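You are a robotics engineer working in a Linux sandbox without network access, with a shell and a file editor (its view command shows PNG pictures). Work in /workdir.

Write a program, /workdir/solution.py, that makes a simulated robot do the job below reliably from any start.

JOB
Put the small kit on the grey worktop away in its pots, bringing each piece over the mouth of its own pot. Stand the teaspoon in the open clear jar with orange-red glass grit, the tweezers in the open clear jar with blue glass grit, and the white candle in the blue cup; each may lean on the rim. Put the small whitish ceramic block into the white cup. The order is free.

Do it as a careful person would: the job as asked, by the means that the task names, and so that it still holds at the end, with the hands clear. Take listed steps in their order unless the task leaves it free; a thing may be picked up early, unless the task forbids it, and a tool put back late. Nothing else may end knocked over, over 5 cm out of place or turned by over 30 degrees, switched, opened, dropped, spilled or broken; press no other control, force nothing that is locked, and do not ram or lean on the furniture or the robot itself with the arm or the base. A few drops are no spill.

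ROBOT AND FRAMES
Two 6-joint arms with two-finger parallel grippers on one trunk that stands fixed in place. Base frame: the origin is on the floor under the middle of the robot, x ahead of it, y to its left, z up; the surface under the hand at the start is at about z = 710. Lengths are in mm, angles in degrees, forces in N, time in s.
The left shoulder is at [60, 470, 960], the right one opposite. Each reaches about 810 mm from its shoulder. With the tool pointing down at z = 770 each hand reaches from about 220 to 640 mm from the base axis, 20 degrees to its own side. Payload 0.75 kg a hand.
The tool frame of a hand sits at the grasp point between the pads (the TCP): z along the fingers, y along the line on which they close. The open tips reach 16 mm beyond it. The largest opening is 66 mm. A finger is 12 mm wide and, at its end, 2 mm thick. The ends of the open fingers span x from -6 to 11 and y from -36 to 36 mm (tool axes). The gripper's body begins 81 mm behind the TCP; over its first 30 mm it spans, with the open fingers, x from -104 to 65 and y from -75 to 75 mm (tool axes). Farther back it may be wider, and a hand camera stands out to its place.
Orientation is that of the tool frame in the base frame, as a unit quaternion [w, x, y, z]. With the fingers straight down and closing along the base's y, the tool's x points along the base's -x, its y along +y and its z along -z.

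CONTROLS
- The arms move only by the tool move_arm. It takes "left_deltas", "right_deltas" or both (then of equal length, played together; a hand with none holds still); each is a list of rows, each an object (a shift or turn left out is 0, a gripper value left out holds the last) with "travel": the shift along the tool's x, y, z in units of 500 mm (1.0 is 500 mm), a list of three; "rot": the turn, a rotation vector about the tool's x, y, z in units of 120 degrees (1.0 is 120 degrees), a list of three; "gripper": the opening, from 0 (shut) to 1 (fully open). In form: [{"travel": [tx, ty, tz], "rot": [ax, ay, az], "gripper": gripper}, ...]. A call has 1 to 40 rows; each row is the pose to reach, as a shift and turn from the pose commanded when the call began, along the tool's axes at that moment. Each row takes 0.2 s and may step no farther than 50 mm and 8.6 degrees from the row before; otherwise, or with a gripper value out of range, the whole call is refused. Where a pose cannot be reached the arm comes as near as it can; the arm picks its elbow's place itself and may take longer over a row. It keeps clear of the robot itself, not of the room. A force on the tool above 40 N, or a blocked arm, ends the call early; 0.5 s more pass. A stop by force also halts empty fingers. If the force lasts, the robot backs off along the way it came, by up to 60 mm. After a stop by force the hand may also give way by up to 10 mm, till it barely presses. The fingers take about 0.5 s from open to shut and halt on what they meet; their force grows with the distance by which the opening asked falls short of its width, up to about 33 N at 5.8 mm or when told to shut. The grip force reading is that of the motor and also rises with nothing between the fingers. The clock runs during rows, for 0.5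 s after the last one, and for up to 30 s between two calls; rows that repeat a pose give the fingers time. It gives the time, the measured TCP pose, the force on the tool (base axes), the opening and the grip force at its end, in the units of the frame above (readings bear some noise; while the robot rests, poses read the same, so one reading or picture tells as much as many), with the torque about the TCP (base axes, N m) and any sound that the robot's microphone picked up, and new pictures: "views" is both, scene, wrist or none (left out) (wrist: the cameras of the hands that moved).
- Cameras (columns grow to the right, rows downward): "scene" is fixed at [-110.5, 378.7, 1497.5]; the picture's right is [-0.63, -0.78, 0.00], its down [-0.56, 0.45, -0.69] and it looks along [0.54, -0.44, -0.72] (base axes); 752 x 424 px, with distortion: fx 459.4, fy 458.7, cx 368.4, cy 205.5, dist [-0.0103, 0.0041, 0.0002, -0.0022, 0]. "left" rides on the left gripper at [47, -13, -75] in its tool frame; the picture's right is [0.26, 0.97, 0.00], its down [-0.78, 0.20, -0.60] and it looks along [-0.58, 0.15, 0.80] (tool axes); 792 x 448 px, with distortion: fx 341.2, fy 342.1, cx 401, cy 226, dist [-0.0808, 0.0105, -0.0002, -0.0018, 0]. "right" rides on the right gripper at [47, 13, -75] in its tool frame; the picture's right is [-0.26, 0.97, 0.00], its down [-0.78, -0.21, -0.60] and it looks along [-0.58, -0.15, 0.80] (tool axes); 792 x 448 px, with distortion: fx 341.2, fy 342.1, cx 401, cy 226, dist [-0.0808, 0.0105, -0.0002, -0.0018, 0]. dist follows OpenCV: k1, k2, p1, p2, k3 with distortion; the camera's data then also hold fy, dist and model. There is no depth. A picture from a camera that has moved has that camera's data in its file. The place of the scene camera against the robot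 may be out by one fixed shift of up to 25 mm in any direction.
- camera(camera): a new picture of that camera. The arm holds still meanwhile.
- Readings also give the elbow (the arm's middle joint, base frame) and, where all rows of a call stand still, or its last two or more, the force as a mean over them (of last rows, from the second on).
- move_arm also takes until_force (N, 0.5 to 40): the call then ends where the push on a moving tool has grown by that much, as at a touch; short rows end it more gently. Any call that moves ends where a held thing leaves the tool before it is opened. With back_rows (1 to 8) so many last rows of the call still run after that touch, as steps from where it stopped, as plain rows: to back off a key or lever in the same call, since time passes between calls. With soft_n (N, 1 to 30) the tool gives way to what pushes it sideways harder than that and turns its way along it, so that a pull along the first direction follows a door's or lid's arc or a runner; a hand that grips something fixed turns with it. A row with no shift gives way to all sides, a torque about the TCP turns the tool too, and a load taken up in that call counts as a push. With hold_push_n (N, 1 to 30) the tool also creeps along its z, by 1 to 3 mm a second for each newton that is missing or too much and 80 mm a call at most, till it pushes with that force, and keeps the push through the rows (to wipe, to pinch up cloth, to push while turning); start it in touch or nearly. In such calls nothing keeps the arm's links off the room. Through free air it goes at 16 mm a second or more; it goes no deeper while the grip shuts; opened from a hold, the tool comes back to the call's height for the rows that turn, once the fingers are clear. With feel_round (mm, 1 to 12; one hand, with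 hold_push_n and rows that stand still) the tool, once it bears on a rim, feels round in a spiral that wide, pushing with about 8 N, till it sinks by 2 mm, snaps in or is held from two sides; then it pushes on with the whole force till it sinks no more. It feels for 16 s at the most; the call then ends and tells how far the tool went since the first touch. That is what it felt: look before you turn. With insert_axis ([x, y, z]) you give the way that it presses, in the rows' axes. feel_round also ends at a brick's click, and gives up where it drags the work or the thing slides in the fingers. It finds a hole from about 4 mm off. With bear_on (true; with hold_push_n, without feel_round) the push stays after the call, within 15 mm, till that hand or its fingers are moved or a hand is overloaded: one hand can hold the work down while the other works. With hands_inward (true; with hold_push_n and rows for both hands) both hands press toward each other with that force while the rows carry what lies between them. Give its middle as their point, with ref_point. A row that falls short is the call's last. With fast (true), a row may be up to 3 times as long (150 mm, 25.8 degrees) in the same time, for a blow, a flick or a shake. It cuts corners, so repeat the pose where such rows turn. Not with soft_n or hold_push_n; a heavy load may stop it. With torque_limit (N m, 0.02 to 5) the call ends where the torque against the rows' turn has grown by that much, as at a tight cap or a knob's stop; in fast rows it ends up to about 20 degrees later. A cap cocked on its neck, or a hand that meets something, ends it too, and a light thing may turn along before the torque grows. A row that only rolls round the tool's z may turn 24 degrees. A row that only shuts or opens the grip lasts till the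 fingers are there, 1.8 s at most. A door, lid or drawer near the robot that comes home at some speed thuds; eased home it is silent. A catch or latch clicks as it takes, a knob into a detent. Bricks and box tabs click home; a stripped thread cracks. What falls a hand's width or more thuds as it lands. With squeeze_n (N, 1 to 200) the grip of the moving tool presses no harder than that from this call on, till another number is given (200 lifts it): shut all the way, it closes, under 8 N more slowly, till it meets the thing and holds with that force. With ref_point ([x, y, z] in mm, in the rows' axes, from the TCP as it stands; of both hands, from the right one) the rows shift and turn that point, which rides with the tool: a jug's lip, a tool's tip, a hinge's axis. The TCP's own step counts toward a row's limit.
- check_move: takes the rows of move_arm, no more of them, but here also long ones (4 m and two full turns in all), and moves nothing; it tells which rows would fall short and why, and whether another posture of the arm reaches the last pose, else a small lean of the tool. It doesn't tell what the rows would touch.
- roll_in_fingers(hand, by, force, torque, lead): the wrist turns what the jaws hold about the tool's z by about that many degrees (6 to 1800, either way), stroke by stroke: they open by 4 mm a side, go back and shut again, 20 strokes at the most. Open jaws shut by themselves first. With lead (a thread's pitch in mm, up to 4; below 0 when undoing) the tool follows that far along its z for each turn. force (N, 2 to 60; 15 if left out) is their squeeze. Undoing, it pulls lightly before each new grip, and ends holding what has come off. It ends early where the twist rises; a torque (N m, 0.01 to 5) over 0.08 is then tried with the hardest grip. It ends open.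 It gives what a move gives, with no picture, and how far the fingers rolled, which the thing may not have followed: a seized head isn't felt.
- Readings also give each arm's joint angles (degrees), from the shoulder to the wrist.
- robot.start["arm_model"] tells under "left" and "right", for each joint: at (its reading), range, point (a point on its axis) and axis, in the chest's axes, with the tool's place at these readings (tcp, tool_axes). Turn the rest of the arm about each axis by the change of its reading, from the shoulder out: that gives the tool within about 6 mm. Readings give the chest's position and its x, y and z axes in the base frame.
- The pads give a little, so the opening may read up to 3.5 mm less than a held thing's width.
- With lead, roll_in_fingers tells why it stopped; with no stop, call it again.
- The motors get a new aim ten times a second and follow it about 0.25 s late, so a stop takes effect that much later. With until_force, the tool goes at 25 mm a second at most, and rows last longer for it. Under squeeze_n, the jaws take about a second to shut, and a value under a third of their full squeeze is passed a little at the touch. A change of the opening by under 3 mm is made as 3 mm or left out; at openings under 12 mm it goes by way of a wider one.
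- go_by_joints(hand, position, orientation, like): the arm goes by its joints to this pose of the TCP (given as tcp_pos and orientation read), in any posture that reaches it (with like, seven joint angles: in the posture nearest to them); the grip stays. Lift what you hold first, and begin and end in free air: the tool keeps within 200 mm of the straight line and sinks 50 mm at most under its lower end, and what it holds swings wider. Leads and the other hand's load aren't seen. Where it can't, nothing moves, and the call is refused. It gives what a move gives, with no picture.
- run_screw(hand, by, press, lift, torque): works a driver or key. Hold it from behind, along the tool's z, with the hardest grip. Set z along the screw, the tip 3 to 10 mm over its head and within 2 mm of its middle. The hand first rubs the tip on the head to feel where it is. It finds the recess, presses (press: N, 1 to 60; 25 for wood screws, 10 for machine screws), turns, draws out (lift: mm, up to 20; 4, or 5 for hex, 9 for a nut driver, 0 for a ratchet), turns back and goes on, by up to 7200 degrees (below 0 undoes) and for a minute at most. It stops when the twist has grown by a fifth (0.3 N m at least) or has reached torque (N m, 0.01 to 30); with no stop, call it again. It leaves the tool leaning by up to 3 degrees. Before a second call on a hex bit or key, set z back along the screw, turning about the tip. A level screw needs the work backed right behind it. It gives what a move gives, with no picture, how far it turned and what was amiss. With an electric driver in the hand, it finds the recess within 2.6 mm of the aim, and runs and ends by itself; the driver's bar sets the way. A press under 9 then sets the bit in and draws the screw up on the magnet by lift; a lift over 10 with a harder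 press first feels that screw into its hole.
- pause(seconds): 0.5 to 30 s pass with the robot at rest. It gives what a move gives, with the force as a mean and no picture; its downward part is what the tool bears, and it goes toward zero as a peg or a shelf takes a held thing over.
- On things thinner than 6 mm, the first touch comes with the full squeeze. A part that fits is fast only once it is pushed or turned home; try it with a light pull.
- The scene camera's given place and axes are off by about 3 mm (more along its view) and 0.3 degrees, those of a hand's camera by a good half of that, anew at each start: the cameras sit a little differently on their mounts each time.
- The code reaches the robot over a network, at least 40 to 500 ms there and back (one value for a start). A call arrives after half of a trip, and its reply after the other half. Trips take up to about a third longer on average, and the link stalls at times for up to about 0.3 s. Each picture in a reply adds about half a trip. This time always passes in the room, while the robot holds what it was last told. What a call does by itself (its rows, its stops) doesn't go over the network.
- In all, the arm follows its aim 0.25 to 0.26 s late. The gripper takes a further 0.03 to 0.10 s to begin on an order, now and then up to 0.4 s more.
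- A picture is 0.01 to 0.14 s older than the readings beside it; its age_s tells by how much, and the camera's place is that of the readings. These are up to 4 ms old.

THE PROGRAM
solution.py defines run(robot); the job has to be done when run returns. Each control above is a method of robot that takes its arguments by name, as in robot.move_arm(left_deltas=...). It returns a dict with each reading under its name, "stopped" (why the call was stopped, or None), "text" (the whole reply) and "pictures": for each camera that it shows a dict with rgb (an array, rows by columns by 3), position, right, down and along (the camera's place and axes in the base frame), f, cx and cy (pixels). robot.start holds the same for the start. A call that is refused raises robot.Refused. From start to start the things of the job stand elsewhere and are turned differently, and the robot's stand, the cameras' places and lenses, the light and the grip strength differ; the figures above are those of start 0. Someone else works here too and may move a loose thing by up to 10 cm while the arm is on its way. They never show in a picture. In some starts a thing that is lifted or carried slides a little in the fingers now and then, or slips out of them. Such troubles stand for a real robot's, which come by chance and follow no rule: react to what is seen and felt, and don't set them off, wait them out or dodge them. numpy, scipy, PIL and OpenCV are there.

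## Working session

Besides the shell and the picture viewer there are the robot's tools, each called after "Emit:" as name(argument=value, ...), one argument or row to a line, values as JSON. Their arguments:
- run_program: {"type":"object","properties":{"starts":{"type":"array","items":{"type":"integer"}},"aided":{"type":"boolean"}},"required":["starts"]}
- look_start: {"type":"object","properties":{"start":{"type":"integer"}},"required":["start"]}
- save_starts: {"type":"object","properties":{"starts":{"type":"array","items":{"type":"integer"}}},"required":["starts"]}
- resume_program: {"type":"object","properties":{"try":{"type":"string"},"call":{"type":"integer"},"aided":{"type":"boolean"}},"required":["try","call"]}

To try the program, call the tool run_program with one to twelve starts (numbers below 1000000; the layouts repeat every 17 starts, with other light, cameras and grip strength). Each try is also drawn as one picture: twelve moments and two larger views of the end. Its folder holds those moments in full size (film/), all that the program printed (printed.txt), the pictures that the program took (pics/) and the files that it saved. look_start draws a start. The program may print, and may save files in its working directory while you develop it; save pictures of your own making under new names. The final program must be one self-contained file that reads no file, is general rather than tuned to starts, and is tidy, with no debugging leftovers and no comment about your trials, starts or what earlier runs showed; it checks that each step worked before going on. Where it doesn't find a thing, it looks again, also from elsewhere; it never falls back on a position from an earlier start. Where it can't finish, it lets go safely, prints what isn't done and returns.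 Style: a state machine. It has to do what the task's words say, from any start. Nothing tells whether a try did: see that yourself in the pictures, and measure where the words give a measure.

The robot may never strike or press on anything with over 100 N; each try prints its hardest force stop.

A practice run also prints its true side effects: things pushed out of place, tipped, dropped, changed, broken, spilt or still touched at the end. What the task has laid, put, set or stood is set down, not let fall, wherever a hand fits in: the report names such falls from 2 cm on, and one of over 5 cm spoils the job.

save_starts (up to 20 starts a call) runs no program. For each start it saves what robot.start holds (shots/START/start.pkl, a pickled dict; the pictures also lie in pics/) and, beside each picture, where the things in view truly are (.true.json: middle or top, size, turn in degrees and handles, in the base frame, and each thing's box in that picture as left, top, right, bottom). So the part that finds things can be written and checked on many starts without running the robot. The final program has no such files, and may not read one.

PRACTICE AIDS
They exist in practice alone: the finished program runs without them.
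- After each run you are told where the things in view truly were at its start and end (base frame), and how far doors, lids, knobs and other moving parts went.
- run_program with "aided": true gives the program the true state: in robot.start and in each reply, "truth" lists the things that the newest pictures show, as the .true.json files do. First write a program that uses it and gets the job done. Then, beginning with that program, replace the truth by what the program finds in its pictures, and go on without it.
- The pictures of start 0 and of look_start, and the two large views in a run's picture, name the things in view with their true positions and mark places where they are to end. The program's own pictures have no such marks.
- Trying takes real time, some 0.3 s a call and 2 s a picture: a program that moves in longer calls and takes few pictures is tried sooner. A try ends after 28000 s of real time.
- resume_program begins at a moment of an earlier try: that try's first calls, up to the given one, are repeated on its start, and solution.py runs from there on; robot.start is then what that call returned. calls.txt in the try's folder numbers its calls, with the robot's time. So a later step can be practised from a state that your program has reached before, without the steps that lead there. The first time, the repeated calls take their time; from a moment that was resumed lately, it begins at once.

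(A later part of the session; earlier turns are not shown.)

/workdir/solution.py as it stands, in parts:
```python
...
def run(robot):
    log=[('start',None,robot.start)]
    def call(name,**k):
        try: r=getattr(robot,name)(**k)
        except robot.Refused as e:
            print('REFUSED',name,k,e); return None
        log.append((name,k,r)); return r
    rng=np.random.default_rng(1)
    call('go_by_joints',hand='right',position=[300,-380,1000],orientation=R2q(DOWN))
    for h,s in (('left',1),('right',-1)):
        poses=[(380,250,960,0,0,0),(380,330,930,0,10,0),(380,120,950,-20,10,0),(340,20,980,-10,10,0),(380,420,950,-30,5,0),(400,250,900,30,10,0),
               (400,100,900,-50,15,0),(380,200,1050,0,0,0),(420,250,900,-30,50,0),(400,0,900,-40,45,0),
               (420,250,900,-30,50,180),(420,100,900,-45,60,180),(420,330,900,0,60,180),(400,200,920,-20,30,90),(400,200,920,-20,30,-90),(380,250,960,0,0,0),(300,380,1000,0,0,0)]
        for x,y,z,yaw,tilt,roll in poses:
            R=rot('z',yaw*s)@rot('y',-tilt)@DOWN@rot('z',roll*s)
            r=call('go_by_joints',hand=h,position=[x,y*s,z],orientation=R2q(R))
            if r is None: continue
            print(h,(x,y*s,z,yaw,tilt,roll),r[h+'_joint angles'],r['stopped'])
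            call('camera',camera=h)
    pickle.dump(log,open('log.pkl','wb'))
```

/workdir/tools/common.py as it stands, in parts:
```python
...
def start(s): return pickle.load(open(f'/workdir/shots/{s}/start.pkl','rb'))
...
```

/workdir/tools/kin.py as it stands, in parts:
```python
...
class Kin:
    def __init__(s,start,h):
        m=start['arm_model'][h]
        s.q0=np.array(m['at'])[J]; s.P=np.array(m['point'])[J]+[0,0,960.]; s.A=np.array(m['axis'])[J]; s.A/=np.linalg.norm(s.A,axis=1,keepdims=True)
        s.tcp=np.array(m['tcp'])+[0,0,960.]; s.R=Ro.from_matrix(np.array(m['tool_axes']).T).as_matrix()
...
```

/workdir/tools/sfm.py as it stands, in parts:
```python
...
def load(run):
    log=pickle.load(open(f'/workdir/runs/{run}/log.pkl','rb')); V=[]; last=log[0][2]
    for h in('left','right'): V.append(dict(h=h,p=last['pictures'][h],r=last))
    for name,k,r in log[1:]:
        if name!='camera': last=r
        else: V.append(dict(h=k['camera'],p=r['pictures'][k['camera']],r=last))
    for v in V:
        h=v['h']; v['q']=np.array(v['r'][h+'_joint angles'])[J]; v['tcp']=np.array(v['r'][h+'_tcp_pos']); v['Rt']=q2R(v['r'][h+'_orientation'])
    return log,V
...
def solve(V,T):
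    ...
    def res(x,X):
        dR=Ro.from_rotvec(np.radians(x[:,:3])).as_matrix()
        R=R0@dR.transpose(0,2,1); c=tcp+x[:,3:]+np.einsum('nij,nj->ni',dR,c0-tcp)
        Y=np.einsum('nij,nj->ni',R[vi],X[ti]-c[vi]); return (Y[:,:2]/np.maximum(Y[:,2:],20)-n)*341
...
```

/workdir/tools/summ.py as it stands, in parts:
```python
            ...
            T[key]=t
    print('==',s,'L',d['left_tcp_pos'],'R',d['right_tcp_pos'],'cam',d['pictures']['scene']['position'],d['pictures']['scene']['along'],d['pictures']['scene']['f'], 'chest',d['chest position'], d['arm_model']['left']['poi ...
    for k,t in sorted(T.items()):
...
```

View /workdir/view/a.png

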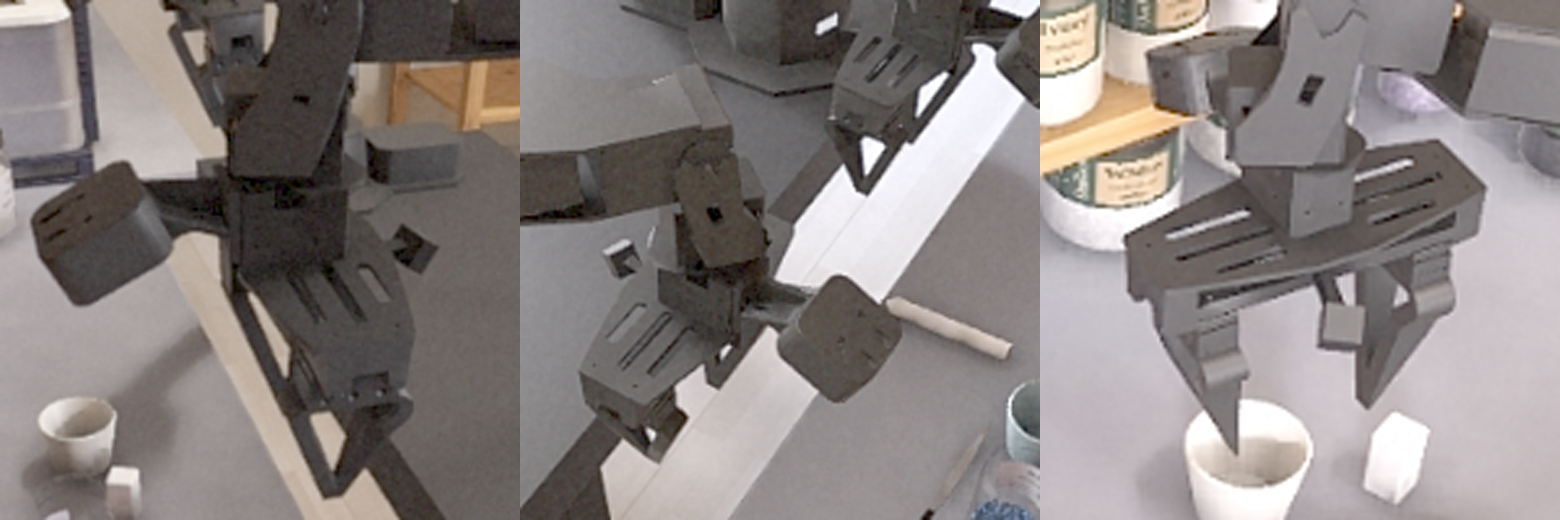

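```bash
mkdir -p /workdir/src; cd /workdir/src
cat > p10_base.py <<'E'
"""Put the small kit on the worktop away in its pots.

The arms first photograph the bench and work out the zero errors of their joints from the
pictures. Then each piece is found, gripped, turned upright, checked over its pot with the
other hand's camera, lowered to the pot's floor and let go.

Lengths are in mm and angles in degrees. Poses are true poses in the base frame.
"""
import itertools
from dataclasses import dataclass

import cv2
import numpy as np
from scipy import ndimage
from scipy.spatial.transform import Rotation

TABLE_Z = 710.0
FULL_OPENING = 66.0
TIP_REACH = 16.0
UP = np.array([0.0, 0.0, 1.0])
TOOL_DOWN = np.diag([-1.0, 1.0, -1.0])


class Trouble(Exception):
    """A step did not work out."""


# ------------------------------------------------------------------ geometry

def norm(v):
    return np.linalg.norm(v, axis=-1)


def unit(v):
    return v / np.maximum(norm(v), 1e-9)[..., None]


def euler(axes, *angles):
    """Rotation matrices for turns about the moving axes; the angles may be arrays."""
    angles = np.stack(np.broadcast_arrays(*angles), -1)
    flat = Rotation.from_euler(axes, angles.reshape(-1, len(axes)), degrees=True)
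    return flat.as_matrix().reshape(angles.shape[:-1] + (3, 3))


def turn_matrix(rotvec):
    return Rotation.from_rotvec(rotvec, degrees=True).as_matrix()


def turn_vector(matrix):
    return Rotation.from_matrix(matrix).as_rotvec(degrees=True)


def wrap(angle, period=360.0):
    return (angle + period / 2) % period - period / 2


def heading(angle):
    """The level unit vector at this angle from the base's x."""
    a = np.radians(angle)
    return np.stack([np.cos(a), np.sin(a), 0 * a], -1)


def bearing(v):
    return np.degrees(np.arctan2(v[..., 1], v[..., 0]))


def ring(centre, radius, count=24):
    return centre + radius * heading(np.arange(count) * 360.0 / count)


def grid(*axes):
    return np.array(list(itertools.product(*axes)), float)


def carried(points, pos, rot):
    """Points given in a tool's frame, in the base frame; pos and rot may be stacks."""
    return pos[..., None, :] + points @ np.swapaxes(rot, -1, -2)


E
cat > p20_arm.py <<'E'
# ------------------------------------------------------------------ the arms

class Arm:
    """One arm: its kinematics, and moves that make up for its joints' sag and friction.

    Joint values are true angles, that is the readings plus the calibrated zero errors.
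    """

    JOINTS = [0, 1, 3, 4, 5, 6]
    ROW_MM, ROW_DEG, ROWS = 40.0, 7.0, 40

    def __init__(self, robot, name):
        self.robot, self.name = robot, name
        model, chest = robot.start["arm_model"][name], robot.start["chest position"]
        points = np.array(model["point"])[self.JOINTS] + chest
        self.shoulder = points[1]
        self.side = np.sign(self.shoulder[1])
        self.spin = np.sign(model["axis"][0][2])
        self.upper, self.fore = norm(points[2] - points[1]), norm(points[4] - points[2])
        self.hand = norm(np.array(model["tcp"]) + chest - points[4])
        outward = (points[2] - points[1]) @ heading(self.spin * model["at"][0])
        self.crank = np.degrees(np.arcsin(outward / self.upper)) - model["at"][1]
        self.limits = np.array(model["range"])[self.JOINTS]
        self.zero = np.zeros(6)
        self.mount = np.zeros(6)
        self.command = None
        self.read(robot.start)

    # kinematics

    def links(self, q):
        """Elbow, wrist, TCP and tool orientation for joint values of shape (..., 6)."""
        a, b, c, d, e, f = np.moveaxis(np.asarray(q, float), -1, 0)
        elbow = self.shoulder + self.upper * euler("ZY", self.spin * a, b + self.crank)[..., 2]
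        forearm = euler("ZY", self.spin * a, b + c)
        wrist = elbow + self.fore * forearm[..., 2]
        rot = forearm @ euler("ZYZ", self.spin * d, e, self.spin * f)
        return elbow, wrist, wrist + self.hand * rot[..., 2], rot

    def pose_at(self, q):
        return self.links(q)[2:]

    def solve(self, pos, rot, branch):
        """Joint values for tool poses, wrist bent to the side `branch`; NaN out of reach."""
        reach = pos - self.hand * rot[..., 2] - self.shoulder
        span = norm(reach)
        with np.errstate(invalid="ignore"):
            lift = np.arccos((self.upper ** 2 + span ** 2 - self.fore ** 2) / (2 * self.upper * span))
            drop = np.arccos((self.fore ** 2 + span ** 2 - self.upper ** 2) / (2 * self.fore * span))
        slope = np.arccos(reach[..., 2] / span)
        b = np.degrees(slope - lift) - self.crank
        pitch = np.degrees(slope + drop)
        m = np.swapaxes(euler("ZY", bearing(reach), np.nan_to_num(pitch)), -1, -2) @ rot
        d = np.degrees(np.arctan2(branch * m[..., 1, 2], branch * m[..., 0, 2]))
        e = branch * np.degrees(np.arccos(np.clip(m[..., 2, 2], -1, 1)))
        f = np.degrees(np.arctan2(branch * m[..., 2, 1], -branch * m[..., 2, 0]))
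        return np.stack([self.spin * bearing(reach), b, pitch - b,
                         self.spin * d, e, self.spin * f], -1)

    def solve_near(self, pos, rot, q):
        options = np.array([self.solve(pos, rot, branch) for branch in (1, -1)])
        return options[np.argmin(np.nan_to_num(norm(options - q), nan=1e9))]

    def leeway(self, q):
        """Degrees left to the nearest joint stop; negative out of reach."""
        reading = q - self.zero
        left = np.minimum(reading - self.limits[:, 0], self.limits[:, 1] - reading)
        return np.nan_to_num(left.min(-1), nan=-99.0)

    def line(self, pos, rot=None, step=8.0):
        """Joint values along the straight way from the present pose."""
        rot = self.rot if rot is None else rot
        turn = turn_vector(rot @ self.rot.T)
        count = int(max(norm(pos - self.pos) / step, 3 * norm(turn) / step)) + 1
        path = [self.q]
        for t in np.linspace(0, 1, count + 1)[1:]:
            path.append(self.solve_near(self.pos + t * (pos - self.pos),
                                        turn_matrix(t * turn) @ self.rot, path[-1]))
        path = np.array(path[1:])
        if self.leeway(path).min() < 0:
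            raise Trouble(f"the {self.name} hand can't reach along that line")
        return path

    # readings and moves

    def read(self, reply):
        self.reading = np.array(reply[self.name + "_joint angles"])[self.JOINTS]
        self.opening = reply[self.name + "_gripper_width"]
        self.read_pos = np.array(reply[self.name + "_tcp_pos"])
        self.update_pose()

    def update_pose(self):
        self.q = self.reading + self.zero
        pos, self.rot = self.pose_at(self.q)
        self.pos = pos + self.read_pos - self.pose_at(self.reading)[0]

    def slack(self, q):
        """How far each joint sags from its command, and half the width of its friction band."""
        elbow, wrist, tcp, _ = self.links(q)
        out = heading(self.spin * q[0])
        upper, fore, hand = (np.array([elbow - self.shoulder, wrist - elbow, tcp - wrist]) @ out) / 300
        shoulder = 0.09 + 0.94 * upper + 0.72 * fore + 0.1 * hand
        sag = np.array([0, shoulder, 0.11 + 0.2 * fore + 0.17 * hand, 0,
                        0.38 * hand * np.cos(np.radians(q[3])), 0])
        return sag, np.array([0.19, 0.7 + 0.33 * abs(shoulder), 0.56, 0.3, 0.3, 0.3])

    def aim(self, q, previous, command):
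        """The command that brings each joint from `previous` to `q`."""
        sag, band = self.slack(q)
        middle = q - self.zero - sag
        step = q - previous
        return np.where(abs(step) > 0.04, middle + band * np.sign(step),
                        np.clip(command, middle - band, middle + band))

    def swing(self, q):
        """Go to joint values through free air."""
        command = self.aim(q, self.q, q - self.zero)
        pos, rot = self.pose_at(command)
        x, y, z, w = Rotation.from_matrix(rot).as_quat()
        try:
            reply = self.robot.go_by_joints(hand=self.name, position=pos.tolist(), orientation=[w, x, y, z],
                                            like=np.insert(command, 2, 0.0).tolist())
        except self.robot.Refused as refusal:
            raise Trouble(f"the {self.name} arm refused a move: {refusal}")
        self.command = command
        self.finish(reply)

    def follow(self, path, opening=None, **options):
        """Pass through joint values, one row each, and return the last reply."""
        commands, previous = [self.command], self.q
        for q in path:
            command = self.aim(q, previous, commands[-1])
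            (p0, r0), (p1, r1) = self.pose_at(commands[-1]), self.pose_at(command)
            count = int(max(norm(p1 - p0) / self.ROW_MM, norm(turn_vector(r0.T @ r1)) / self.ROW_DEG)) + 1
            commands.extend(np.linspace(commands[-1], command, count + 1)[1:])
            previous = q
        commands = commands[1:]
        while True:
            reply = self.send(commands[:self.ROWS], opening, **options)
            commands = commands[self.ROWS:]
            if not commands or reply["stopped"]:
                return reply

    def send(self, commands, opening=None, **options):
        origin, axes = self.pose_at(self.command)
        rows = []
        for pos, rot in zip(*self.pose_at(np.array(commands))):
            rows.append({"travel": ((pos - origin) @ axes / 500).tolist(),
                         "rot": (turn_vector(axes.T @ rot) / 120).tolist()})
            if opening is not None:
                rows[-1]["gripper"] = float(np.clip(opening / FULL_OPENING, 0, 1))
        reply = self.robot.move_arm(**{self.name + "_deltas": rows}, **options)
        self.command = commands[-1]
        self.finish(reply)
        return reply

    def finish(self, reply):
        """Take in a reply. After a stop, the robot commands the pose at which it stands."""
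        self.read(reply)
        if reply["stopped"]:
            self.command = self.reading.copy()

    def settle(self, pos, rot, within=1.5):
        """Trim the pose till the TCP is where it should be."""
        for _ in range(4):
            if norm(pos - self.pos) < within and norm(turn_vector(rot @ self.rot.T)) < 1.5:
                break
            self.follow(self.line(pos, rot))

    def grip(self, opening, **options):
        return self.send([self.command], opening, **options)

    def look(self):
        reply = self.send([self.command], views="wrist")
        return View(self, reply["pictures"][self.name])


E
cat > p30_view.py <<'E'
# ------------------------------------------------------------------ pictures

def finger_parts(opening):
    """Corners of the convex parts of both fingers, in the tool frame."""
    blade = [(-5, -1, 19), (8, -1, 19), (-5, 2, 19), (8, 2, 19),
             (21, 0, -38), (21, 20, -38), (-22, 0, -47), (-22, 20, -47)]
    knuckle = [(x, y, z) for x, z in ((28, -44), (29, -52), (22, -66), (-24, -47), (-24, -66))
               for y in (0, 25)]
    return [(np.array(part) + [0, opening / 2, 0]) * [1, side, 1]
            for part in (blade, knuckle) for side in (1, -1)]


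class View:
    """A picture from a hand's camera, with the camera's calibrated pose."""

    def __init__(self, arm, picture):
        self.arm, self.reading, self.opening = arm, arm.reading, arm.opening
        self.rgb = np.ascontiguousarray(picture["rgb"])
        self.focal = np.array([picture["f"], picture.get("fy", picture["f"])])
        self.centre = np.array([picture["cx"], picture["cy"]])
        self.dist = np.array(picture.get("dist", np.zeros(5)), float)
        pos, rot = arm.pose_at(arm.reading)
        axes = np.array([picture["right"], picture["down"], picture["along"]]).T
        self.tool_pos = (np.array(picture["position"]) - pos) @ rot
        self.tool_rot = rot.T @ Rotation.from_matrix(axes).as_matrix()
        self.pos, self.rot = self.pose_for(arm.zero, arm.mount)
        self.free = np.ones(self.rgb.shape[:2], np.uint8)
        for part in finger_parts(arm.opening):
            self.blot(self.pixels((part - self.tool_pos) @ self.tool_rot), 7)

    def pose_for(self, zero, mount):
        """The camera's pose, given the joints' zero errors and the error of its mount."""
        pos, rot = self.arm.pose_at(self.reading + zero)
        return pos + rot @ (self.tool_pos + mount[3:]), rot @ turn_matrix(mount[:3]) @ self.tool_rot

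    def pixels(self, local):
        """Where points given in the camera's frame fall in the picture."""
        xy = local[..., :2] / np.maximum(local[..., 2:], 1e-3)
        xy = xy / np.maximum(norm(xy) / 3, 1)[..., None]
        x, y = xy[..., 0], xy[..., 1]
        k1, k2, p1, p2, k3 = self.dist
        r2 = x * x + y * y
        gain = 1 + r2 * (k1 + r2 * (k2 + r2 * k3))
        bent = np.stack([x * gain + 2 * p1 * x * y + p2 * (r2 + 2 * x * x),
                         y * gain + p1 * (r2 + 2 * y * y) + 2 * p2 * x * y], -1)
        return bent * self.focal + self.centre

    def project(self, points):
        return self.pixels((points - self.pos) @ self.rot)

    def normalised(self, pixels):
        """Undistorted image coordinates of pixels, as points one unit before the camera."""
        flat = ((np.asarray(pixels, float) - self.centre) / self.focal).reshape(-1, 1, 2)
        xy = cv2.undistortPoints(flat, np.eye(3), self.dist).reshape(-1, 2)
        return np.c_[xy, np.ones(len(xy))]

    def blot(self, pixels, margin):
        """Leave the hull of these pixels out of what is looked at."""
        hull = cv2.convexHull(np.round(pixels).astype(np.int32))
        cv2.fillConvexPoly(self.free, hull, 0)
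        cv2.polylines(self.free, [hull], True, 0, 2 * margin)


# ------------------------------------------------------------------ self-calibration

def feature_tracks(views):
    """Features that show in three or more views, as lists of (view index, image coordinates)."""
    sift, matcher = cv2.SIFT_create(1500, contrastThreshold=0.02), cv2.BFMatcher()
    spots, descriptors = [], []
    for view in views:
        keys, found = sift.detectAndCompute(cv2.cvtColor(view.rgb, cv2.COLOR_RGB2GRAY), view.free)
        spots.append(view.normalised([np.subtract(k.pt, 0.25) for k in keys]) if keys else [])
        descriptors.append(found)
    parent = {}

    def root(node):
        while parent.setdefault(node, node) != node:
            node = parent[node]
        return node

    for i, j in itertools.combinations(range(len(views)), 2):
        if min(len(spots[i]), len(spots[j])) < 12:
            continue
        pairs = np.array([(a.queryIdx, a.trainIdx)
                          for a, b in matcher.knnMatch(descriptors[i], descriptors[j], k=2)
                          if a.distance < 0.72 * b.distance], int).reshape(-1, 2)
        rays_i = unit(spots[i][pairs[:, 0]] @ views[i].rot.T)
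        rays_j = unit(spots[j][pairs[:, 1]] @ views[j].rot.T)
        depths = np.arange(120.0, 900.0, 20.0)[:, None, None]
        miss = norm(unit(views[i].pos + depths * rays_i - views[j].pos) - rays_j)
        pairs = pairs[miss.min(0) < 0.2]
        if len(pairs) < 10:
            continue
        _, agree = cv2.findEssentialMat(spots[i][pairs[:, 0], :2], spots[j][pairs[:, 1], :2], np.eye(3),
                                        cv2.RANSAC, 0.999, 1.0 / views[i].focal[0])
        if agree is not None and agree.sum() >= 10:
            for a, b in pairs[agree.ravel() > 0]:
                parent[root((i, a))] = root((j, b))
    groups = {}
    for node in list(parent):
        groups.setdefault(root(node), []).append(node)
    return [[(i, spots[i][k]) for i, k in group] for group in groups.values()
            if len({i for i, _ in group}) == len(group) >= 3]


def calibrate(arms, views):
    """Bundle adjustment for the joints' zero errors and the cameras' mounts.

    Sets them in the arms, corrects the views' poses and returns the well-seen feature points.
    """
    tracks = feature_tracks(views)
    if len(tracks) < 40:
        raise Trouble("too few features to calibrate the arms")
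    seen_in = np.array([i for track in tracks for i, _ in track])
    point_of = np.array([k for k, track in enumerate(tracks) for _ in track])
    spots = np.array([spot for track in tracks for _, spot in track])
    count = len(views)
    spread = np.concatenate([np.tile([1.0, 1.0, 1.0, 2.5, 2.5, 2.5] + [0.2] * 3 + [1.7] * 3, len(arms)),
                             np.tile([0.1] * 3 + [0.5] * 3, count)])
    own = [np.r_[12 * arms.index(view.arm) + np.arange(12), 12 * len(arms) + 6 * i + np.arange(6)]
           for i, view in enumerate(views)]

    def poses(values):
        both = [view.pose_for(v[:6], v[6:12] + v[12:]) for view, v in zip(views, values)]
        return np.array([b[0] for b in both]), np.array([b[1] for b in both])

    def errors(pose, points):
        local = np.einsum("ni,nij->nj", points[point_of] - pose[0][seen_in], pose[1][seen_in])
        return (local[:, :2] / np.maximum(local[:, 2:], 20) - spots[:, :2]) * views[0].focal[0]

    def summed(index, terms, size):
        total = np.zeros((size,) + terms.shape[1:])
        np.add.at(total, index, terms)
        return total

    params = np.zeros(len(spread))
    pos, rot = poses(params[own])
    rays = unit(np.einsum("nij,nj->ni", rot[seen_in], spots))
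    points = summed(point_of, pos[seen_in] + 400 * rays, len(tracks)) / np.bincount(point_of)[:, None]
    for step in range(30):
        pose = poses(params[own])
        error = errors(pose, points)
        weight = 1 / (1 + norm(error) ** 2 / max(0.7, 40 * 0.75 ** step) ** 2) / 0.5 ** 2
        by_own = np.stack([errors(poses(params[own] + d), points) - error for d in 1e-3 * np.eye(18)], 2) * 1e3
        by_point = np.stack([errors(pose, points + d) - error for d in 1e-2 * np.eye(3)], 2) * 1e2
        by_param = np.zeros((len(error), 2, len(params)))
        np.put_along_axis(by_param, np.array(own)[seen_in][:, None, :].repeat(2, 1), by_own, 2)
        weighted = by_param * weight[:, None, None]
        point_t = np.swapaxes(by_point, 1, 2) * weight[:, None, None]
        point_inverse = np.linalg.inv(summed(point_of, point_t @ by_point, len(tracks)) + 1e-4 * np.eye(3))
        point_pull = summed(point_of, point_t @ error[:, :, None], len(tracks))
        link = summed(point_of, point_t @ by_param, len(tracks))
        flat_link = link.reshape(-1, len(params)).T
        normal = (weighted.reshape(-1, len(params)).T @ by_param.reshape(-1, len(params))
                  - flat_link @ (point_inverse @ link).reshape(-1, len(params)) + np.diag(spread ** -2))
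        pull = (weighted.reshape(-1, len(params)).T @ error.ravel() + params / spread ** 2
                - flat_link @ (point_inverse @ point_pull).ravel())
        change = -np.linalg.solve(normal, pull)
        params += change
        points -= np.clip(point_inverse @ (point_pull + link @ change[:, None]), -60, 60)[:, :, 0]

    pose = poses(params[own])
    good = norm(errors(pose, points)) < 1.5
    for k, arm in enumerate(arms):
        if sum(good[seen_in == i].sum() >= 10 for i, view in enumerate(views) if view.arm is arm) < 5:
            raise Trouble(f"too few good views to calibrate the {arm.name} arm")
    for k, arm in enumerate(arms):
        arm.zero, arm.mount = params[12 * k:12 * k + 6], params[12 * k + 6:12 * k + 12]
        arm.update_pose()
    for view, pos, rot in zip(views, *pose):
        view.pos, view.rot = pos, rot
    return points[np.bincount(point_of, good) >= 3]


E
cat > dev_log.py <<'E'


# ------------------------------------------------------------------ development logger
import pickle as _pickle, traceback as _tb, time as _time
DEVLOG = []
NOTES = []
def note(*a):
    NOTES.append(f"[{len(DEVLOG)-1}] " + " ".join(np.array2string(x, precision=1, suppress_small=True) if isinstance(x, np.ndarray) else (f"{x:.2f}" if isinstance(x, float) else str(x)) for x in a))
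def _pack(r):
    r = dict(r)
    r.pop("text", None) if not r.get("stopped") else None
    r["pictures"] = {c: dict(p, rgb=cv2.imencode(".png", p["rgb"])[1]) for c, p in r.get("pictures", {}).items()}
    return r
class _Spy:
    def __init__(self, robot):
        self._r = robot; self.start = robot.start; self.Refused = robot.Refused; self.last = robot.start
        DEVLOG.append(("start", {}, _pack(robot.start)))
    def __getattr__(self, name):
        def call(**k):
            try:
                r = getattr(self._r, name)(**k)
            except self._r.Refused as e:
                note("REFUSED", name, str(e)[:200]); raise
            DEVLOG.append((name, k, _pack(r))); self.last = r
            if r.get("stopped"): note("STOPPED", name, r["stopped"])
            return r
        return call
_run = run
EXTRA = {}
def run(robot):
    try:
        _run(_Spy(robot))
    except Exception:
        print(_tb.format_exc()[-900:])
    finally:
        _pickle.dump(DEVLOG, open("log.pkl", "wb"))
        _pickle.dump(EXTRA, open("extra.pkl", "wb"))
        open("notes.txt", "w").write("\n".join(NOTES) + "\n")
E
cat > ../build.py <<'E'
#!/usr/bin/env python3
"""build.py final | dev | <experiment file>"""
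import sys,glob,re
mode=sys.argv[1]
parts=sorted(glob.glob('/workdir/src/p*.py'))
s=''.join(open(p).read() for p in parts)
if mode=='final':
    s=''.join(l for l in s.splitlines(True) if '#dev' not in l)
else:
    if mode!='dev': s+='\n\n'+open(mode).read()
    s+=open('/workdir/src/dev_log.py').read()
open('/workdir/solution.py','w').write(s.rstrip()+'\n')
E
chmod +x ../build.py
cat > x_survey.py <<'E'
SURVEY = [(300, 380, 1020, -15, -15, 0), (390, 380, 1000, -15, 5, 0), (380, 130, 1000, -15, 5, 0), (300, 130, 1020, -15, -15, 0),
          (350, -10, 950, -25, 25, 0), (380, 200, 920, -20, 30, -90), (400, 100, 910, -45, 65, 160), (400, 330, 910, 0, 65, 160),
          (380, 280, 900, -70, 40, 60), (380, 300, 880, 20, 10, 0)]
def run(robot):
    arms = [Arm(robot, h) for h in ("left", "right")]
    views = [View(a, robot.start["pictures"][a.name]) for a in arms]
    def target(a, x, y, z, yaw, tilt, roll):
        R = euler("ZY", yaw * a.side, -tilt) @ TOOL_DOWN @ euler("Z", roll * a.side)
        o = np.array([a.solve(np.array([x, y * a.side, z], float), R, b) for b in (1, -1)])
        return o[np.argmin(abs(o[:, 3]) + 1000 * (a.leeway(o) < 3))]
    arms[1].swing(target(arms[1], *SURVEY[0]))
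    for a in arms:
        for s in SURVEY:
            q = target(a, *s); a.swing(q)
            views.append(a.look()); note(a.name, q, (a.q - q) * 10)
        a.swing(target(a, *SURVEY[0]))
    t = _time.process_time()
    pts = calibrate(arms, views)
    note("cal", _time.process_time() - t, len(pts), [a.zero.round(2) for a in arms], [a.mount.round(2) for a in arms])
    a = arms[1]
    a.swing(target(a, 350, -250, 900, 0, 0, 0))
    for d in [(0, 0, -20), (5, 0, 0), (0, 5, 0), (0, 0, 3), (-3, -3, 0), (0, 0, 40), (0,0,-40), (30, 0, 0), (2,0,0), (0,0,-2),(0,-2,0)]:
        p = a.pos + d; path = a.line(p); a.follow(path); e1 = a.pos - p; eq = a.q - path[-1]
        a.settle(p, a.pose_at(path[-1])[1], 1.0)
        note(d, e1, eq * 10, a.pos - p)
E
cd ..; ./build.py src/x_survey.py
```

```text
(no output)
```

Emit:
run_program(
  starts=[7],
)

```text
start 7: the program ran to its end; ended at 75 s after 43 calls; force stops 0; side effects: none; picture: runs/004_start7/film.png
truly, at the start (base frame, mm): teaspoon middle [300.0, -121.0, 717.0], turned 177.0 degrees; jar use orange top [435.0, -63.0, 714.0], turned 149.0 degrees; tweezers middle [307.0, 220.0, 711.0], turned 170.0 degrees; jar use blue top [378.0, 58.0, 714.0], turned -149.0 degrees; spare candle middle [253.0, 280.0, 719.0], turned -90.0 degrees; cup top [426.0, 326.0, 714.0], turned -91.0 degrees; tall kiln post middle [294.0, -252.0, 735.0], turned 23.0 degrees; mixing cup middle [429.0, -246.0, 738.0], turned -92.0 degrees; jar lid middle [598.0, -197.0, 1012.0], turned -96.0 degrees; frit stock jar middle [593.0, 104.0, 1065.0], turned -104.0 degrees; frit stock jar middle [604.0, 179.0, 1065.0], turned -82.0 degrees; jar lid middle [605.0, -110.0, 1012.0], turned -82.0 degrees; powder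 stock jar middle [598.0, -197.0, 960.0], turned -96.0 degrees; jar lid middle [600.0, 189.0, 968.0], turned -109.0 degrees; frit stock jar middle [599.0, 260.0, 1065.0], turned -84.0 degrees; jar lid middle [595.0, -271.0, 1012.0], turned -89.0 degrees
truly, at the end (base frame, mm): teaspoon middle [300.0, -121.0, 717.0], turned 177.0 degrees; jar use orange top [435.0, -63.0, 714.0], turned 149.0 degrees; tweezers middle [307.0, 220.0, 711.0], turned 170.0 degrees; jar use blue top [378.0, 58.0, 714.0], turned -149.0 degrees; spare candle middle [253.0, 280.0, 719.0], turned -90.0 degrees; cup top [426.0, 326.0, 714.0], turned -91.0 degrees; tall kiln post middle [294.0, -252.0, 735.0], turned 23.0 degrees; mixing cup middle [429.0, -246.0, 738.0], turned -92.0 degrees; jar lid middle [593.0, -343.0, 1012.0], turned -86.0 degrees; powder stock jar middle [593.0, -343.0, 960.0], turned -86.0 degrees; jar lid middle [595.0, -271.0, 1012.0], turned -89.0 degrees; mixing cup middle [426.0, 326.0, 738.0], turned -91.0 degrees; powder stock jar middle [604.0, -383.0, 1137.0], turned -108.0 degrees; powder stock jar middle [601.0, -309.0, 1137.0], turned -105.0 degrees; powder stock jar middle [601.0, -457.0, 960.0], turned -92.0 degrees; jar lid middle [601.0, 268.0, 968.0], turned -98.0 degrees
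truly, parts that move: tweezers arm turns from 0 (shut) to 4 (open) degrees: -0 at the start, -0 to -0 on the way, -0 at the end
  r = _umath_linalg.det(a, signature=signature)
 File "solution.py", line 453, in run
    a.swing(target(a, 350, -250, 900, 0, 0, 0))
    ~~~~~~~^^^^^^^^^^^^^^^^^^^^^^^^^^^^^^^^^^^^
  File "solution.py", line 198, in swing
    x, y, z, w = Rotation.from_matrix(rot).as_quat()
                 ~~~~~~~~~~~~~~~~~~~~^^^^^
  File "scipy/spatial/transform/_rotation.pyx", line 1159, in scipy.spatial.transform._rotation.Rotation.from_matrix
    u, s, vh = gufunc(a, signature=signature)
               ~~~~~~^^^^^^^^^^^^^^^^^^^^^^^^
    raise LinAlgError("SVD did not converge")
numpy.linalg.LinAlgError: SVD did not converge
```

```bash
cd /workdir; cat runs/004_start7/notes.txt | cut -c1-330 | tail -13; sed -i 's/target(a, 350, -250, 900, 0, 0, 0)/target(a, 350, 250, 900, 0, 0, 0)/' src/x_survey.py
cat > tools/dev.py <<'E'
import sys,glob,pickle,json,types,numpy as np,cv2
np.set_printoptions(suppress=True,linewidth=200,precision=1)
S=types.ModuleType('S'); sys.modules['S']=S
S.note=lambda *a:None; S.EXTRA={}
exec(compile(''.join(open(p).read() for p in sorted(glob.glob('/workdir/src/p*.py'))),'sol','exec'),S.__dict__)
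def unpack(r):
    r=dict(r); r['pictures']={c:dict(p,rgb=cv2.imdecode(p['rgb'],1)) for c,p in r.get('pictures',{}).items()}; return r
def load(run): return [(n,k,unpack(r)) for n,k,r in pickle.load(open(f'/workdir/runs/{run}/log.pkl','rb'))]
class Rob: pass
def views(log,ncal=22,cache=None):
    rob=Rob(); rob.start=log[0][2]; arms=[S.Arm(rob,h) for h in('left','right')]
    def gen():
        for i,(n,k,r) in enumerate(log):
            for a in arms:
                if a.name+'_joint angles' in r: a.read(r)
            for a in arms:
                if a.name in r['pictures']:
                    v=S.View(a,r['pictures'][a.name]); v.i=i; v.truth=r.get('truth'); v.reply=r; yield v
    return arms,gen()
def survey(run,ncal=22):
    log=load(run); arms,g=views(log); V=[v for _,v in zip(range(ncal),g)]
    pts=S.calibrate(arms,V); return log,arms,V,pts,g
def truth_of(s):
    T={}
    for c in ['scene','left','right']:
        for t in json.load(open(f'/workdir/shots/{s%17}/pics/000_{c}.true.json'))['things']: T[(t['name'],tuple(t.get('centre',t.get('top'))))]=t
    return name_truth(T.values())
def name_truth(L):
    o={}
    for t in L:
        n=t['name']; c=np.array(t.get('centre',t.get('top')))
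        k={'teaspoon':'teaspoon','tweezers':'tweezers','spare candle':'candle','tall kiln post':'block','jar use orange':'orange jar','jar use blue':'blue jar','cup':'blue cup'}.get(n)
        if k: o[k]=dict(t,c=c)
    for t in L:
        if t['name']=='mixing cup':
            c=np.array(t['centre'])
            if 'blue cup' in o: o['blue cup' if np.linalg.norm(o['blue cup']['c'][:2]-c[:2])<20 else 'white cup']=dict(t,c=c)
            else: o['blue cup' if c[1]>100 else 'white cup']=dict(t,c=c)
    return o
def mosaic(ims,n,path='/workdir/view/a.png',f=1.0):
    ims=[cv2.resize(i,None,fx=f,fy=f,interpolation=cv2.INTER_AREA if f<1 else cv2.INTER_CUBIC) if f!=1 else i for i in ims]
    ims=[np.dstack([i]*3) if i.ndim==2 else i for i in ims]
    H=max(i.shape[0] for i in ims);W=max(i.shape[1] for i in ims)
    ims=[np.pad(i,((0,H-i.shape[0]),(0,W-i.shape[1]),(0,0))) for i in ims]
    while len(ims)%n: ims.append(np.zeros_like(ims[0]))
    cv2.imwrite(path,np.vstack([np.hstack(ims[i:i+n]) for i in range(0,len(ims),n)])[...,::-1])
def poly(im,v,P,col=(0,255,0),closed=True): cv2.polylines(im,[(v.project(np.array(P,float))*16).round().astype(np.int32)],closed,col,1,cv2.LINE_AA,4)
def overlay(v,T):
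    im=v.rgb.copy(); im[v.free==0]=im[v.free==0]//2+np.array([40,0,0],np.uint8)
    for k,t in T.items():
        b=np.r_[t['c'][:2],710.]
        if ((b-v.pos)@v.rot)[2]<60: continue
        if 'cup' in k: poly(im,v,S.ring(b+[0,0,56],37))
        elif 'jar' in k: poly(im,v,S.ring(b+[0,0,114],29)); poly(im,v,S.ring(b,33))
        elif k=='block': poly(im,v,b+[0,0,50]+S.heading(t['yaw']+45+np.arange(4)*90.)*18.4)
        else:
            d=S.heading(t['yaw']+(90 if k=='candle' else 0))*max(t['size'])/2; poly(im,v,[t['c']-d,t['c']+d],closed=False)
    return im
E
cat > /tmp/a.py <<'E'
import sys; sys.path.insert(0,'/workdir/tools')
from dev import *
log,arms,V,pts,g=survey('004_start7'); T=truth_of(7)
print(np.percentile(pts[pts[:,2]>850,0],[1,5,20,50]))
mosaic([overlay(v,T) for v in V[2:14]],3,f=0.66)
E
python3 /tmp/a.py
```

```text
[19] left [  14.1    1.3  132.    59.7   38.1 -161.9] [ -0.2  -1.6 -10.7  -1.7  -1.6   1.9]
[21] left [ 32.3   7.  118.4 -10.5  49.   58.9] [-0.4  2.2 -2.9 -1.   1.5  1.5]
[24] right [ 19.6  -8.9 109.    1.2  94.9   4.6] [-2.1  1.1 -1.   0.   1.4 -2.5]
[26] right [ 15.3  -5.3 107.8  -0.   72.5   0.3] [-0.5  2.8 -2.1 -0.8  0.4 -0.6]
[28] right [47.9 18.8 76.1 -2.7 80.9 33.2] [ 0.1  1.7 -3.8 -1.5  3.   0.8]
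[30] right [ 50.6  19.7  72.1   8.8 100.4  36.3] [ 0.8  1.2 -1.1  0.8  0.2 -0.9]
[32] right [ 64.3  29.4  72.3 -18.1  59.7  45.9] [ 0.7  0.1  1.5 -0.3  0.9 -1.4]
[34] right [ 46.2   3.  120.  -24.6  32.  134.3] [-0.9 -0.8  2.7 -1.  -3.1  2.1]
[36] right [  48.8   15.8  126.7    7.4  -27.6 -165. ] [ 0.3  1.2  2.1  1.2 -1.7  1.5]
[38] right [  41.3    1.7  149.8 -123.5   45.9   -6.1] [-1.4  0.   2.4  0.7  1.3 -1.1]
[40] right [  14.1    1.2  132.    59.7   38.1 -161.9] [  1.2 -17.4  -2.9   3.2  -5.8  -3.6]
[42] right [ 32.3   7.  118.4 -10.5  48.9  58.8] [-0.1  1.4 -3.4  0.   2.7 -3.3]
[43] cal 4.33 125 [array([ 1.25, -0.09, -0.36, -3.31,  0.75,  3.58]), array([-0.68, -0.56, -0.29,  1.42,  2.44, -0.97])] [array([-0.05,  0.1 , -0.  ,  0.67, -1.87, -0.87]), array([ 0.04, -0.  , -0.01,  0.27,  0.72, -1.44])]
[551.4 552.7 559.8 564.9]
```

View /workdir/view/a.png

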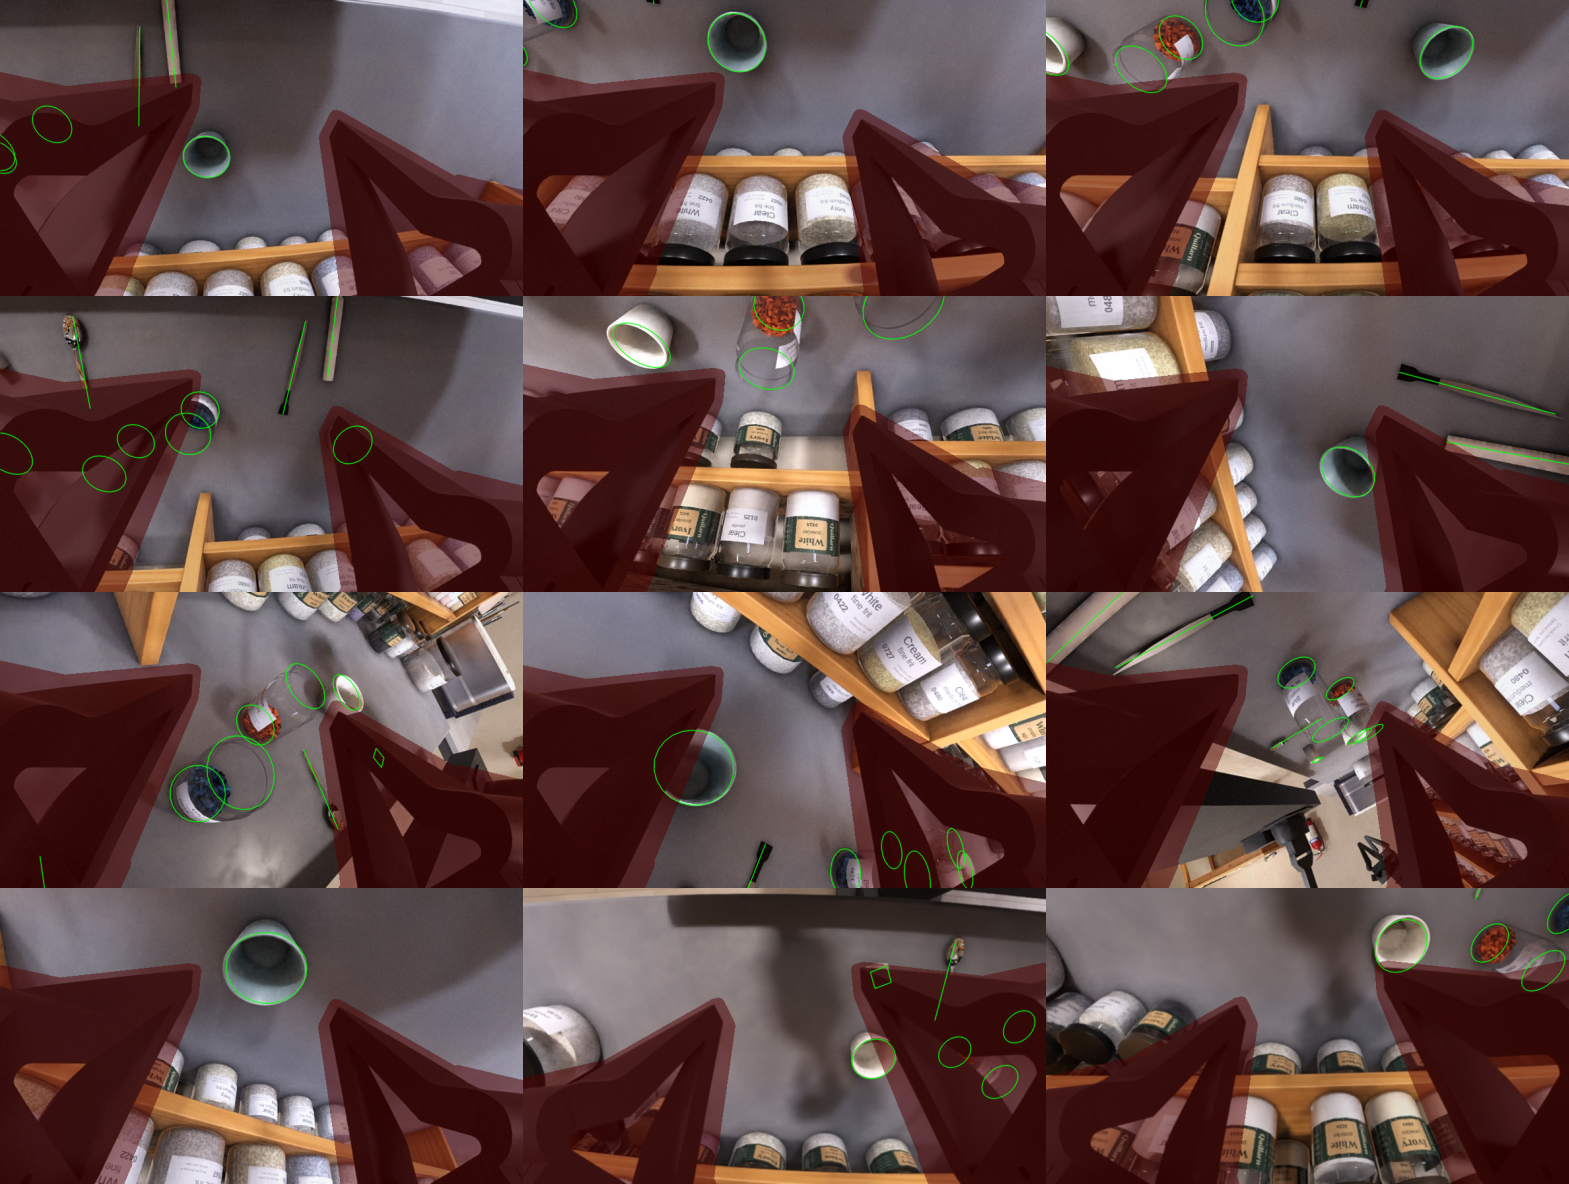

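```bash
cd /workdir
cat > src/x_common.py <<'E'
TABLE_VIEWS = [(300, 340, 1100, -15, -17, 0), (340, 340, 1100, -15, -2, 0), (370, 340, 1100, -15, 12, 0),
               (370, 120, 1080, -15, 6, 0), (330, 120, 1080, -15, -7, 0), (290, 130, 1060, -15, -16, 0)]
SHELF_VIEWS = [(300, 20, 960, -20, 35, 0), (330, 150, 900, -35, 45, -80), (340, 100, 930, -30, 70, 160),
               (350, 300, 930, -10, 75, 150), (350, 330, 920, -20, 35, 20), (330, 230, 1020, -30, 30, -20), (340, 200, 880, -30, 15, -60)]
def target(a, x, y, z, yaw, tilt, roll):
    R = euler("ZY", yaw * a.side, -tilt) @ TOOL_DOWN @ euler("Z", roll * a.side)
    o = np.array([a.solve(np.array([x, y * a.side, z], float), R, b) for b in (1, -1)])
    return o[np.argmin(np.nan_to_num(abs(o[:, 3])) + 1000 * (a.leeway(o) < 3))]
def do_survey(robot):
    arms = [Arm(robot, h) for h in ("left", "right")]
    views = [View(a, robot.start["pictures"][a.name]) for a in arms]
    arms[1].swing(target(arms[1], *TABLE_VIEWS[0]))
    for a in arms:
        for k, s in enumerate(TABLE_VIEWS + SHELF_VIEWS):
            q = target(a, *s); a.swing(q)
            if k == 0: a.grip(0)
            views.append(a.look())
        a.swing(target(a, *TABLE_VIEWS[0]))
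    pts = calibrate(arms, views)
    note("cal", len(pts), [a.zero.round(2) for a in arms], [a.mount.round(2) for a in arms])
    return arms, views, pts
def sight_pose(a, v, eye, tgt, spin=0):
    s = unit(np.array([0, -0.43, 1.0])); F = v.tool_rot @ np.array([[1, 0, 0], np.cross(s, [1, 0, 0]), s]).T
    d = np.array(tgt, float) - eye
    W = euler("ZYZ", bearing(d), np.degrees(np.arccos(unit(d)[2])), 90 + spin)
    R = W @ F.T
    return np.array(eye) - R @ v.tool_pos, R
def best_q(a, p, R):
    o = np.array([a.solve(np.array(p, float), R, b) for b in (1, -1)])
    q = o[np.argmin(np.nan_to_num(abs(o[:, 3])) + 1000 * (a.leeway(o) < 3))]
    return q if a.leeway(q) > 2 else None
E
cat src/x_common.py > /tmp/x.py; cat >> /tmp/x.py <<'E'
def run(robot):
    arms, views, pts = do_survey(robot)
    L, R = arms
    R.swing(target(R, 350, 250, 900, 0, 0, 0))
    for d in [(0, 0, -20), (5, 0, 0), (0, 5, 0), (0, 0, 3), (-3, -3, 0), (0, 0, 40), (0,0,-40), (30, 0, 0), (2,0,0), (0,0,-2),(0,-2,0)]:
        p = R.pos + d; path = R.line(p); R.follow(path); e1 = R.pos - p; eq = R.q - path[-1]
        R.settle(p, R.pose_at(path[-1])[1], 1.0)
        note(d, e1, eq * 10, R.pos - p)
    # the hand's shape
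    R.swing(best_q(R, [370, -120, 900], TOOL_DOWN)); R.grip(20)
    for sp in (0, 90, 180):
        q = best_q(L, *sight_pose(L, views[0], np.array([350, 200, 1000.]), [370, -120, 990], sp))
        if q is not None: break
    for sp in (180, 0, 90, -90):
        q = best_q(L, *sight_pose(L, views[0], np.array([370, 170, 1000.]), [370, -120, 990], sp))
        if q is not None: note('spin', sp, q); break
    L.swing(q)
    for yaw in (0, 90, -90):
        R.swing(best_q(R, [370, -120, 900], euler("Z", yaw) @ TOOL_DOWN)); note('shape', yaw); L.look()
    L.swing(target(L, *TABLE_VIEWS[0]))
    # keep-out of the plate
    for yaw in (0, 90, 180):
        for z in (726, 760, 800, 840):
            q = best_q(R, [400, -300, 900], euler("Z", yaw) @ TOOL_DOWN)
            if z == 726: R.swing(q)
            o, ax = R.pose_at(R.command)
            rows = [{"travel": ((np.array([x, -300, z]) - o) @ ax / 500).tolist()} for x in (400, 100)]
            note('plate', yaw, z, robot.check_move(right_deltas=rows)["text"][:150])
    R.swing(target(R, *TABLE_VIEWS[0]))
    T = {t["name"]: t for t in robot.start["truth"]}
    for a, name in ((L, "tweezers"), (R, "teaspoon"), (L, "spare candle")):
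        c = np.array(T[name]["centre"]); yaw = T[name]["yaw"] + (90 if "candle" in name else 0)
        for az, el, dist in ((90, 88, 190), (90, 35, 230), (-90, 35, 230)):
            eye = c + dist * (heading(yaw + az) * np.cos(np.radians(el)) + UP * np.sin(np.radians(el)))
            if el < 60 and not 270 < eye[0] < 420: continue
            for sp in (180, 0):
                p, Rr = sight_pose(a, views[arms.index(a)], eye, c, sp); q = best_q(a, p, Rr)
                if q is not None and p[2] > 770 and el > 60: break
            note(name, az, el, p, q)
            if q is None or el < 60: continue
            a.swing(best_q(a, p + [0, 0, 100], Rr)); a.follow(a.line(p, Rr, 25)); a.look(); a.follow(a.line(p + [0, 0, 100], Rr, 25))
        a.swing(target(a, *TABLE_VIEWS[0]))
E
./build.py /tmp/x.py
```

```text
(no output)
```

Emit:
run_program(
  starts=[0],
  aided=true,
)

```text
start 0: the program ran to its end; ended at 133 s after 95 calls; force stops 0; side effects: none; picture: runs/005_start0/film.png
truly, at the start (base frame, mm): teaspoon middle [320.0, -46.0, 717.0], turned -102.0 degrees; jar use orange top [486.0, -21.0, 714.0], turned -41.0 degrees; tweezers middle [394.0, 130.0, 711.0], turned -108.0 degrees; jar use blue top [535.0, 119.0, 714.0], turned 84.0 degrees; spare candle middle [353.0, 330.0, 719.0], turned -90.0 degrees; cup top [514.0, 292.0, 714.0], turned 98.0 degrees; tall kiln post middle [416.0, -239.0, 735.0], turned -169.0 degrees; mixing cup middle [533.0, -159.0, 738.0], turned 73.0 degrees; frit jar middle [486.0, -21.0, 767.0], turned -41.0 degrees; frit stock jar middle [699.0, 310.0, 1065.0], turned -84.0 degrees; frit stock jar middle [704.0, 229.0, 1065.0], turned -82.0 degrees; jar lid middle [700.0, 239.0,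 968.0], turned -109.0 degrees; jar lid middle [699.0, 310.0, 1117.0], turned -84.0 degrees; jar lid middle [701.0, 318.0, 968.0], turned -98.0 degrees; frit stock jar middle [693.0, 154.0, 1065.0], turned -104.0 degrees; jar lid middle [704.0, 229.0, 1117.0], turned -82.0 degrees
truly, at the end (base frame, mm): teaspoon middle [320.0, -46.0, 717.0], turned -102.0 degrees; jar use orange top [486.0, -21.0, 714.0], turned -41.0 degrees; tweezers middle [394.0, 130.0, 711.0], turned -108.0 degrees; jar use blue top [535.0, 119.0, 714.0], turned 84.0 degrees; spare candle middle [353.0, 330.0, 719.0], turned -90.0 degrees; tall kiln post middle [416.0, -239.0, 735.0], turned -169.0 degrees; mixing cup middle [533.0, -159.0, 738.0], turned 73.0 degrees; frit jar middle [486.0, -21.0, 767.0], turned -41.0 degrees; tweezers arm middle [390.0, 118.0, 715.0], turned to -0.0 degrees (shut 0.0, open 4.0); frit jar middle [535.0, 119.0, 767.0], turned 84.0 degrees; powder stock jar middle [698.0, -147.0, 960.0], turned -96.0 degrees; powder stock jar middle [694.0, -221.0, 960.0], turned -89.0 degrees; powder stock jar middle [705.0, -60.0, 960.0], turned -82.0 degrees; jar lid middle [698.0, -147.0, 1012.0], turned -96.0 degrees; jar lid middle [694.0, -221.0, 1012.0], turned -89.0 degrees; jar lid middle [705.0, -60.0, 1012.0], turned -82.0 degrees
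truly, parts that move: tweezers arm turns from 0 (shut) to 4 (open) degrees: -0 at the start, -0 to -0 on the way, -0 at the end
name, position=pos.tolist(), orientation=[w, x, y, z],
                                    like=np.insert(command, 2, 0.0).tolist())
  File "solution.py", line 526, in call
    r = getattr(self._r, name)(**k)
           ~~~~~~~~~~~~^^
Refused: it found no way there; nothing moved

During handling of the above exception, another exception occurred:

Traceback (most recent call last):
  File "solution.py", line 537, in run
    _run(_Spy(robot))
    ~~~~^^^^^^^^^^^^^
  File "solution.py", line 480, in run
    L.swing(q)
    ~~~~~~~^^^
  File "solution.py", line 203, in swing
    raise Trouble(f"the {self.name} arm refused a move: {refusal}")
<run_path>.Trouble: the left arm refused a move: it found no way there; nothing moved
```

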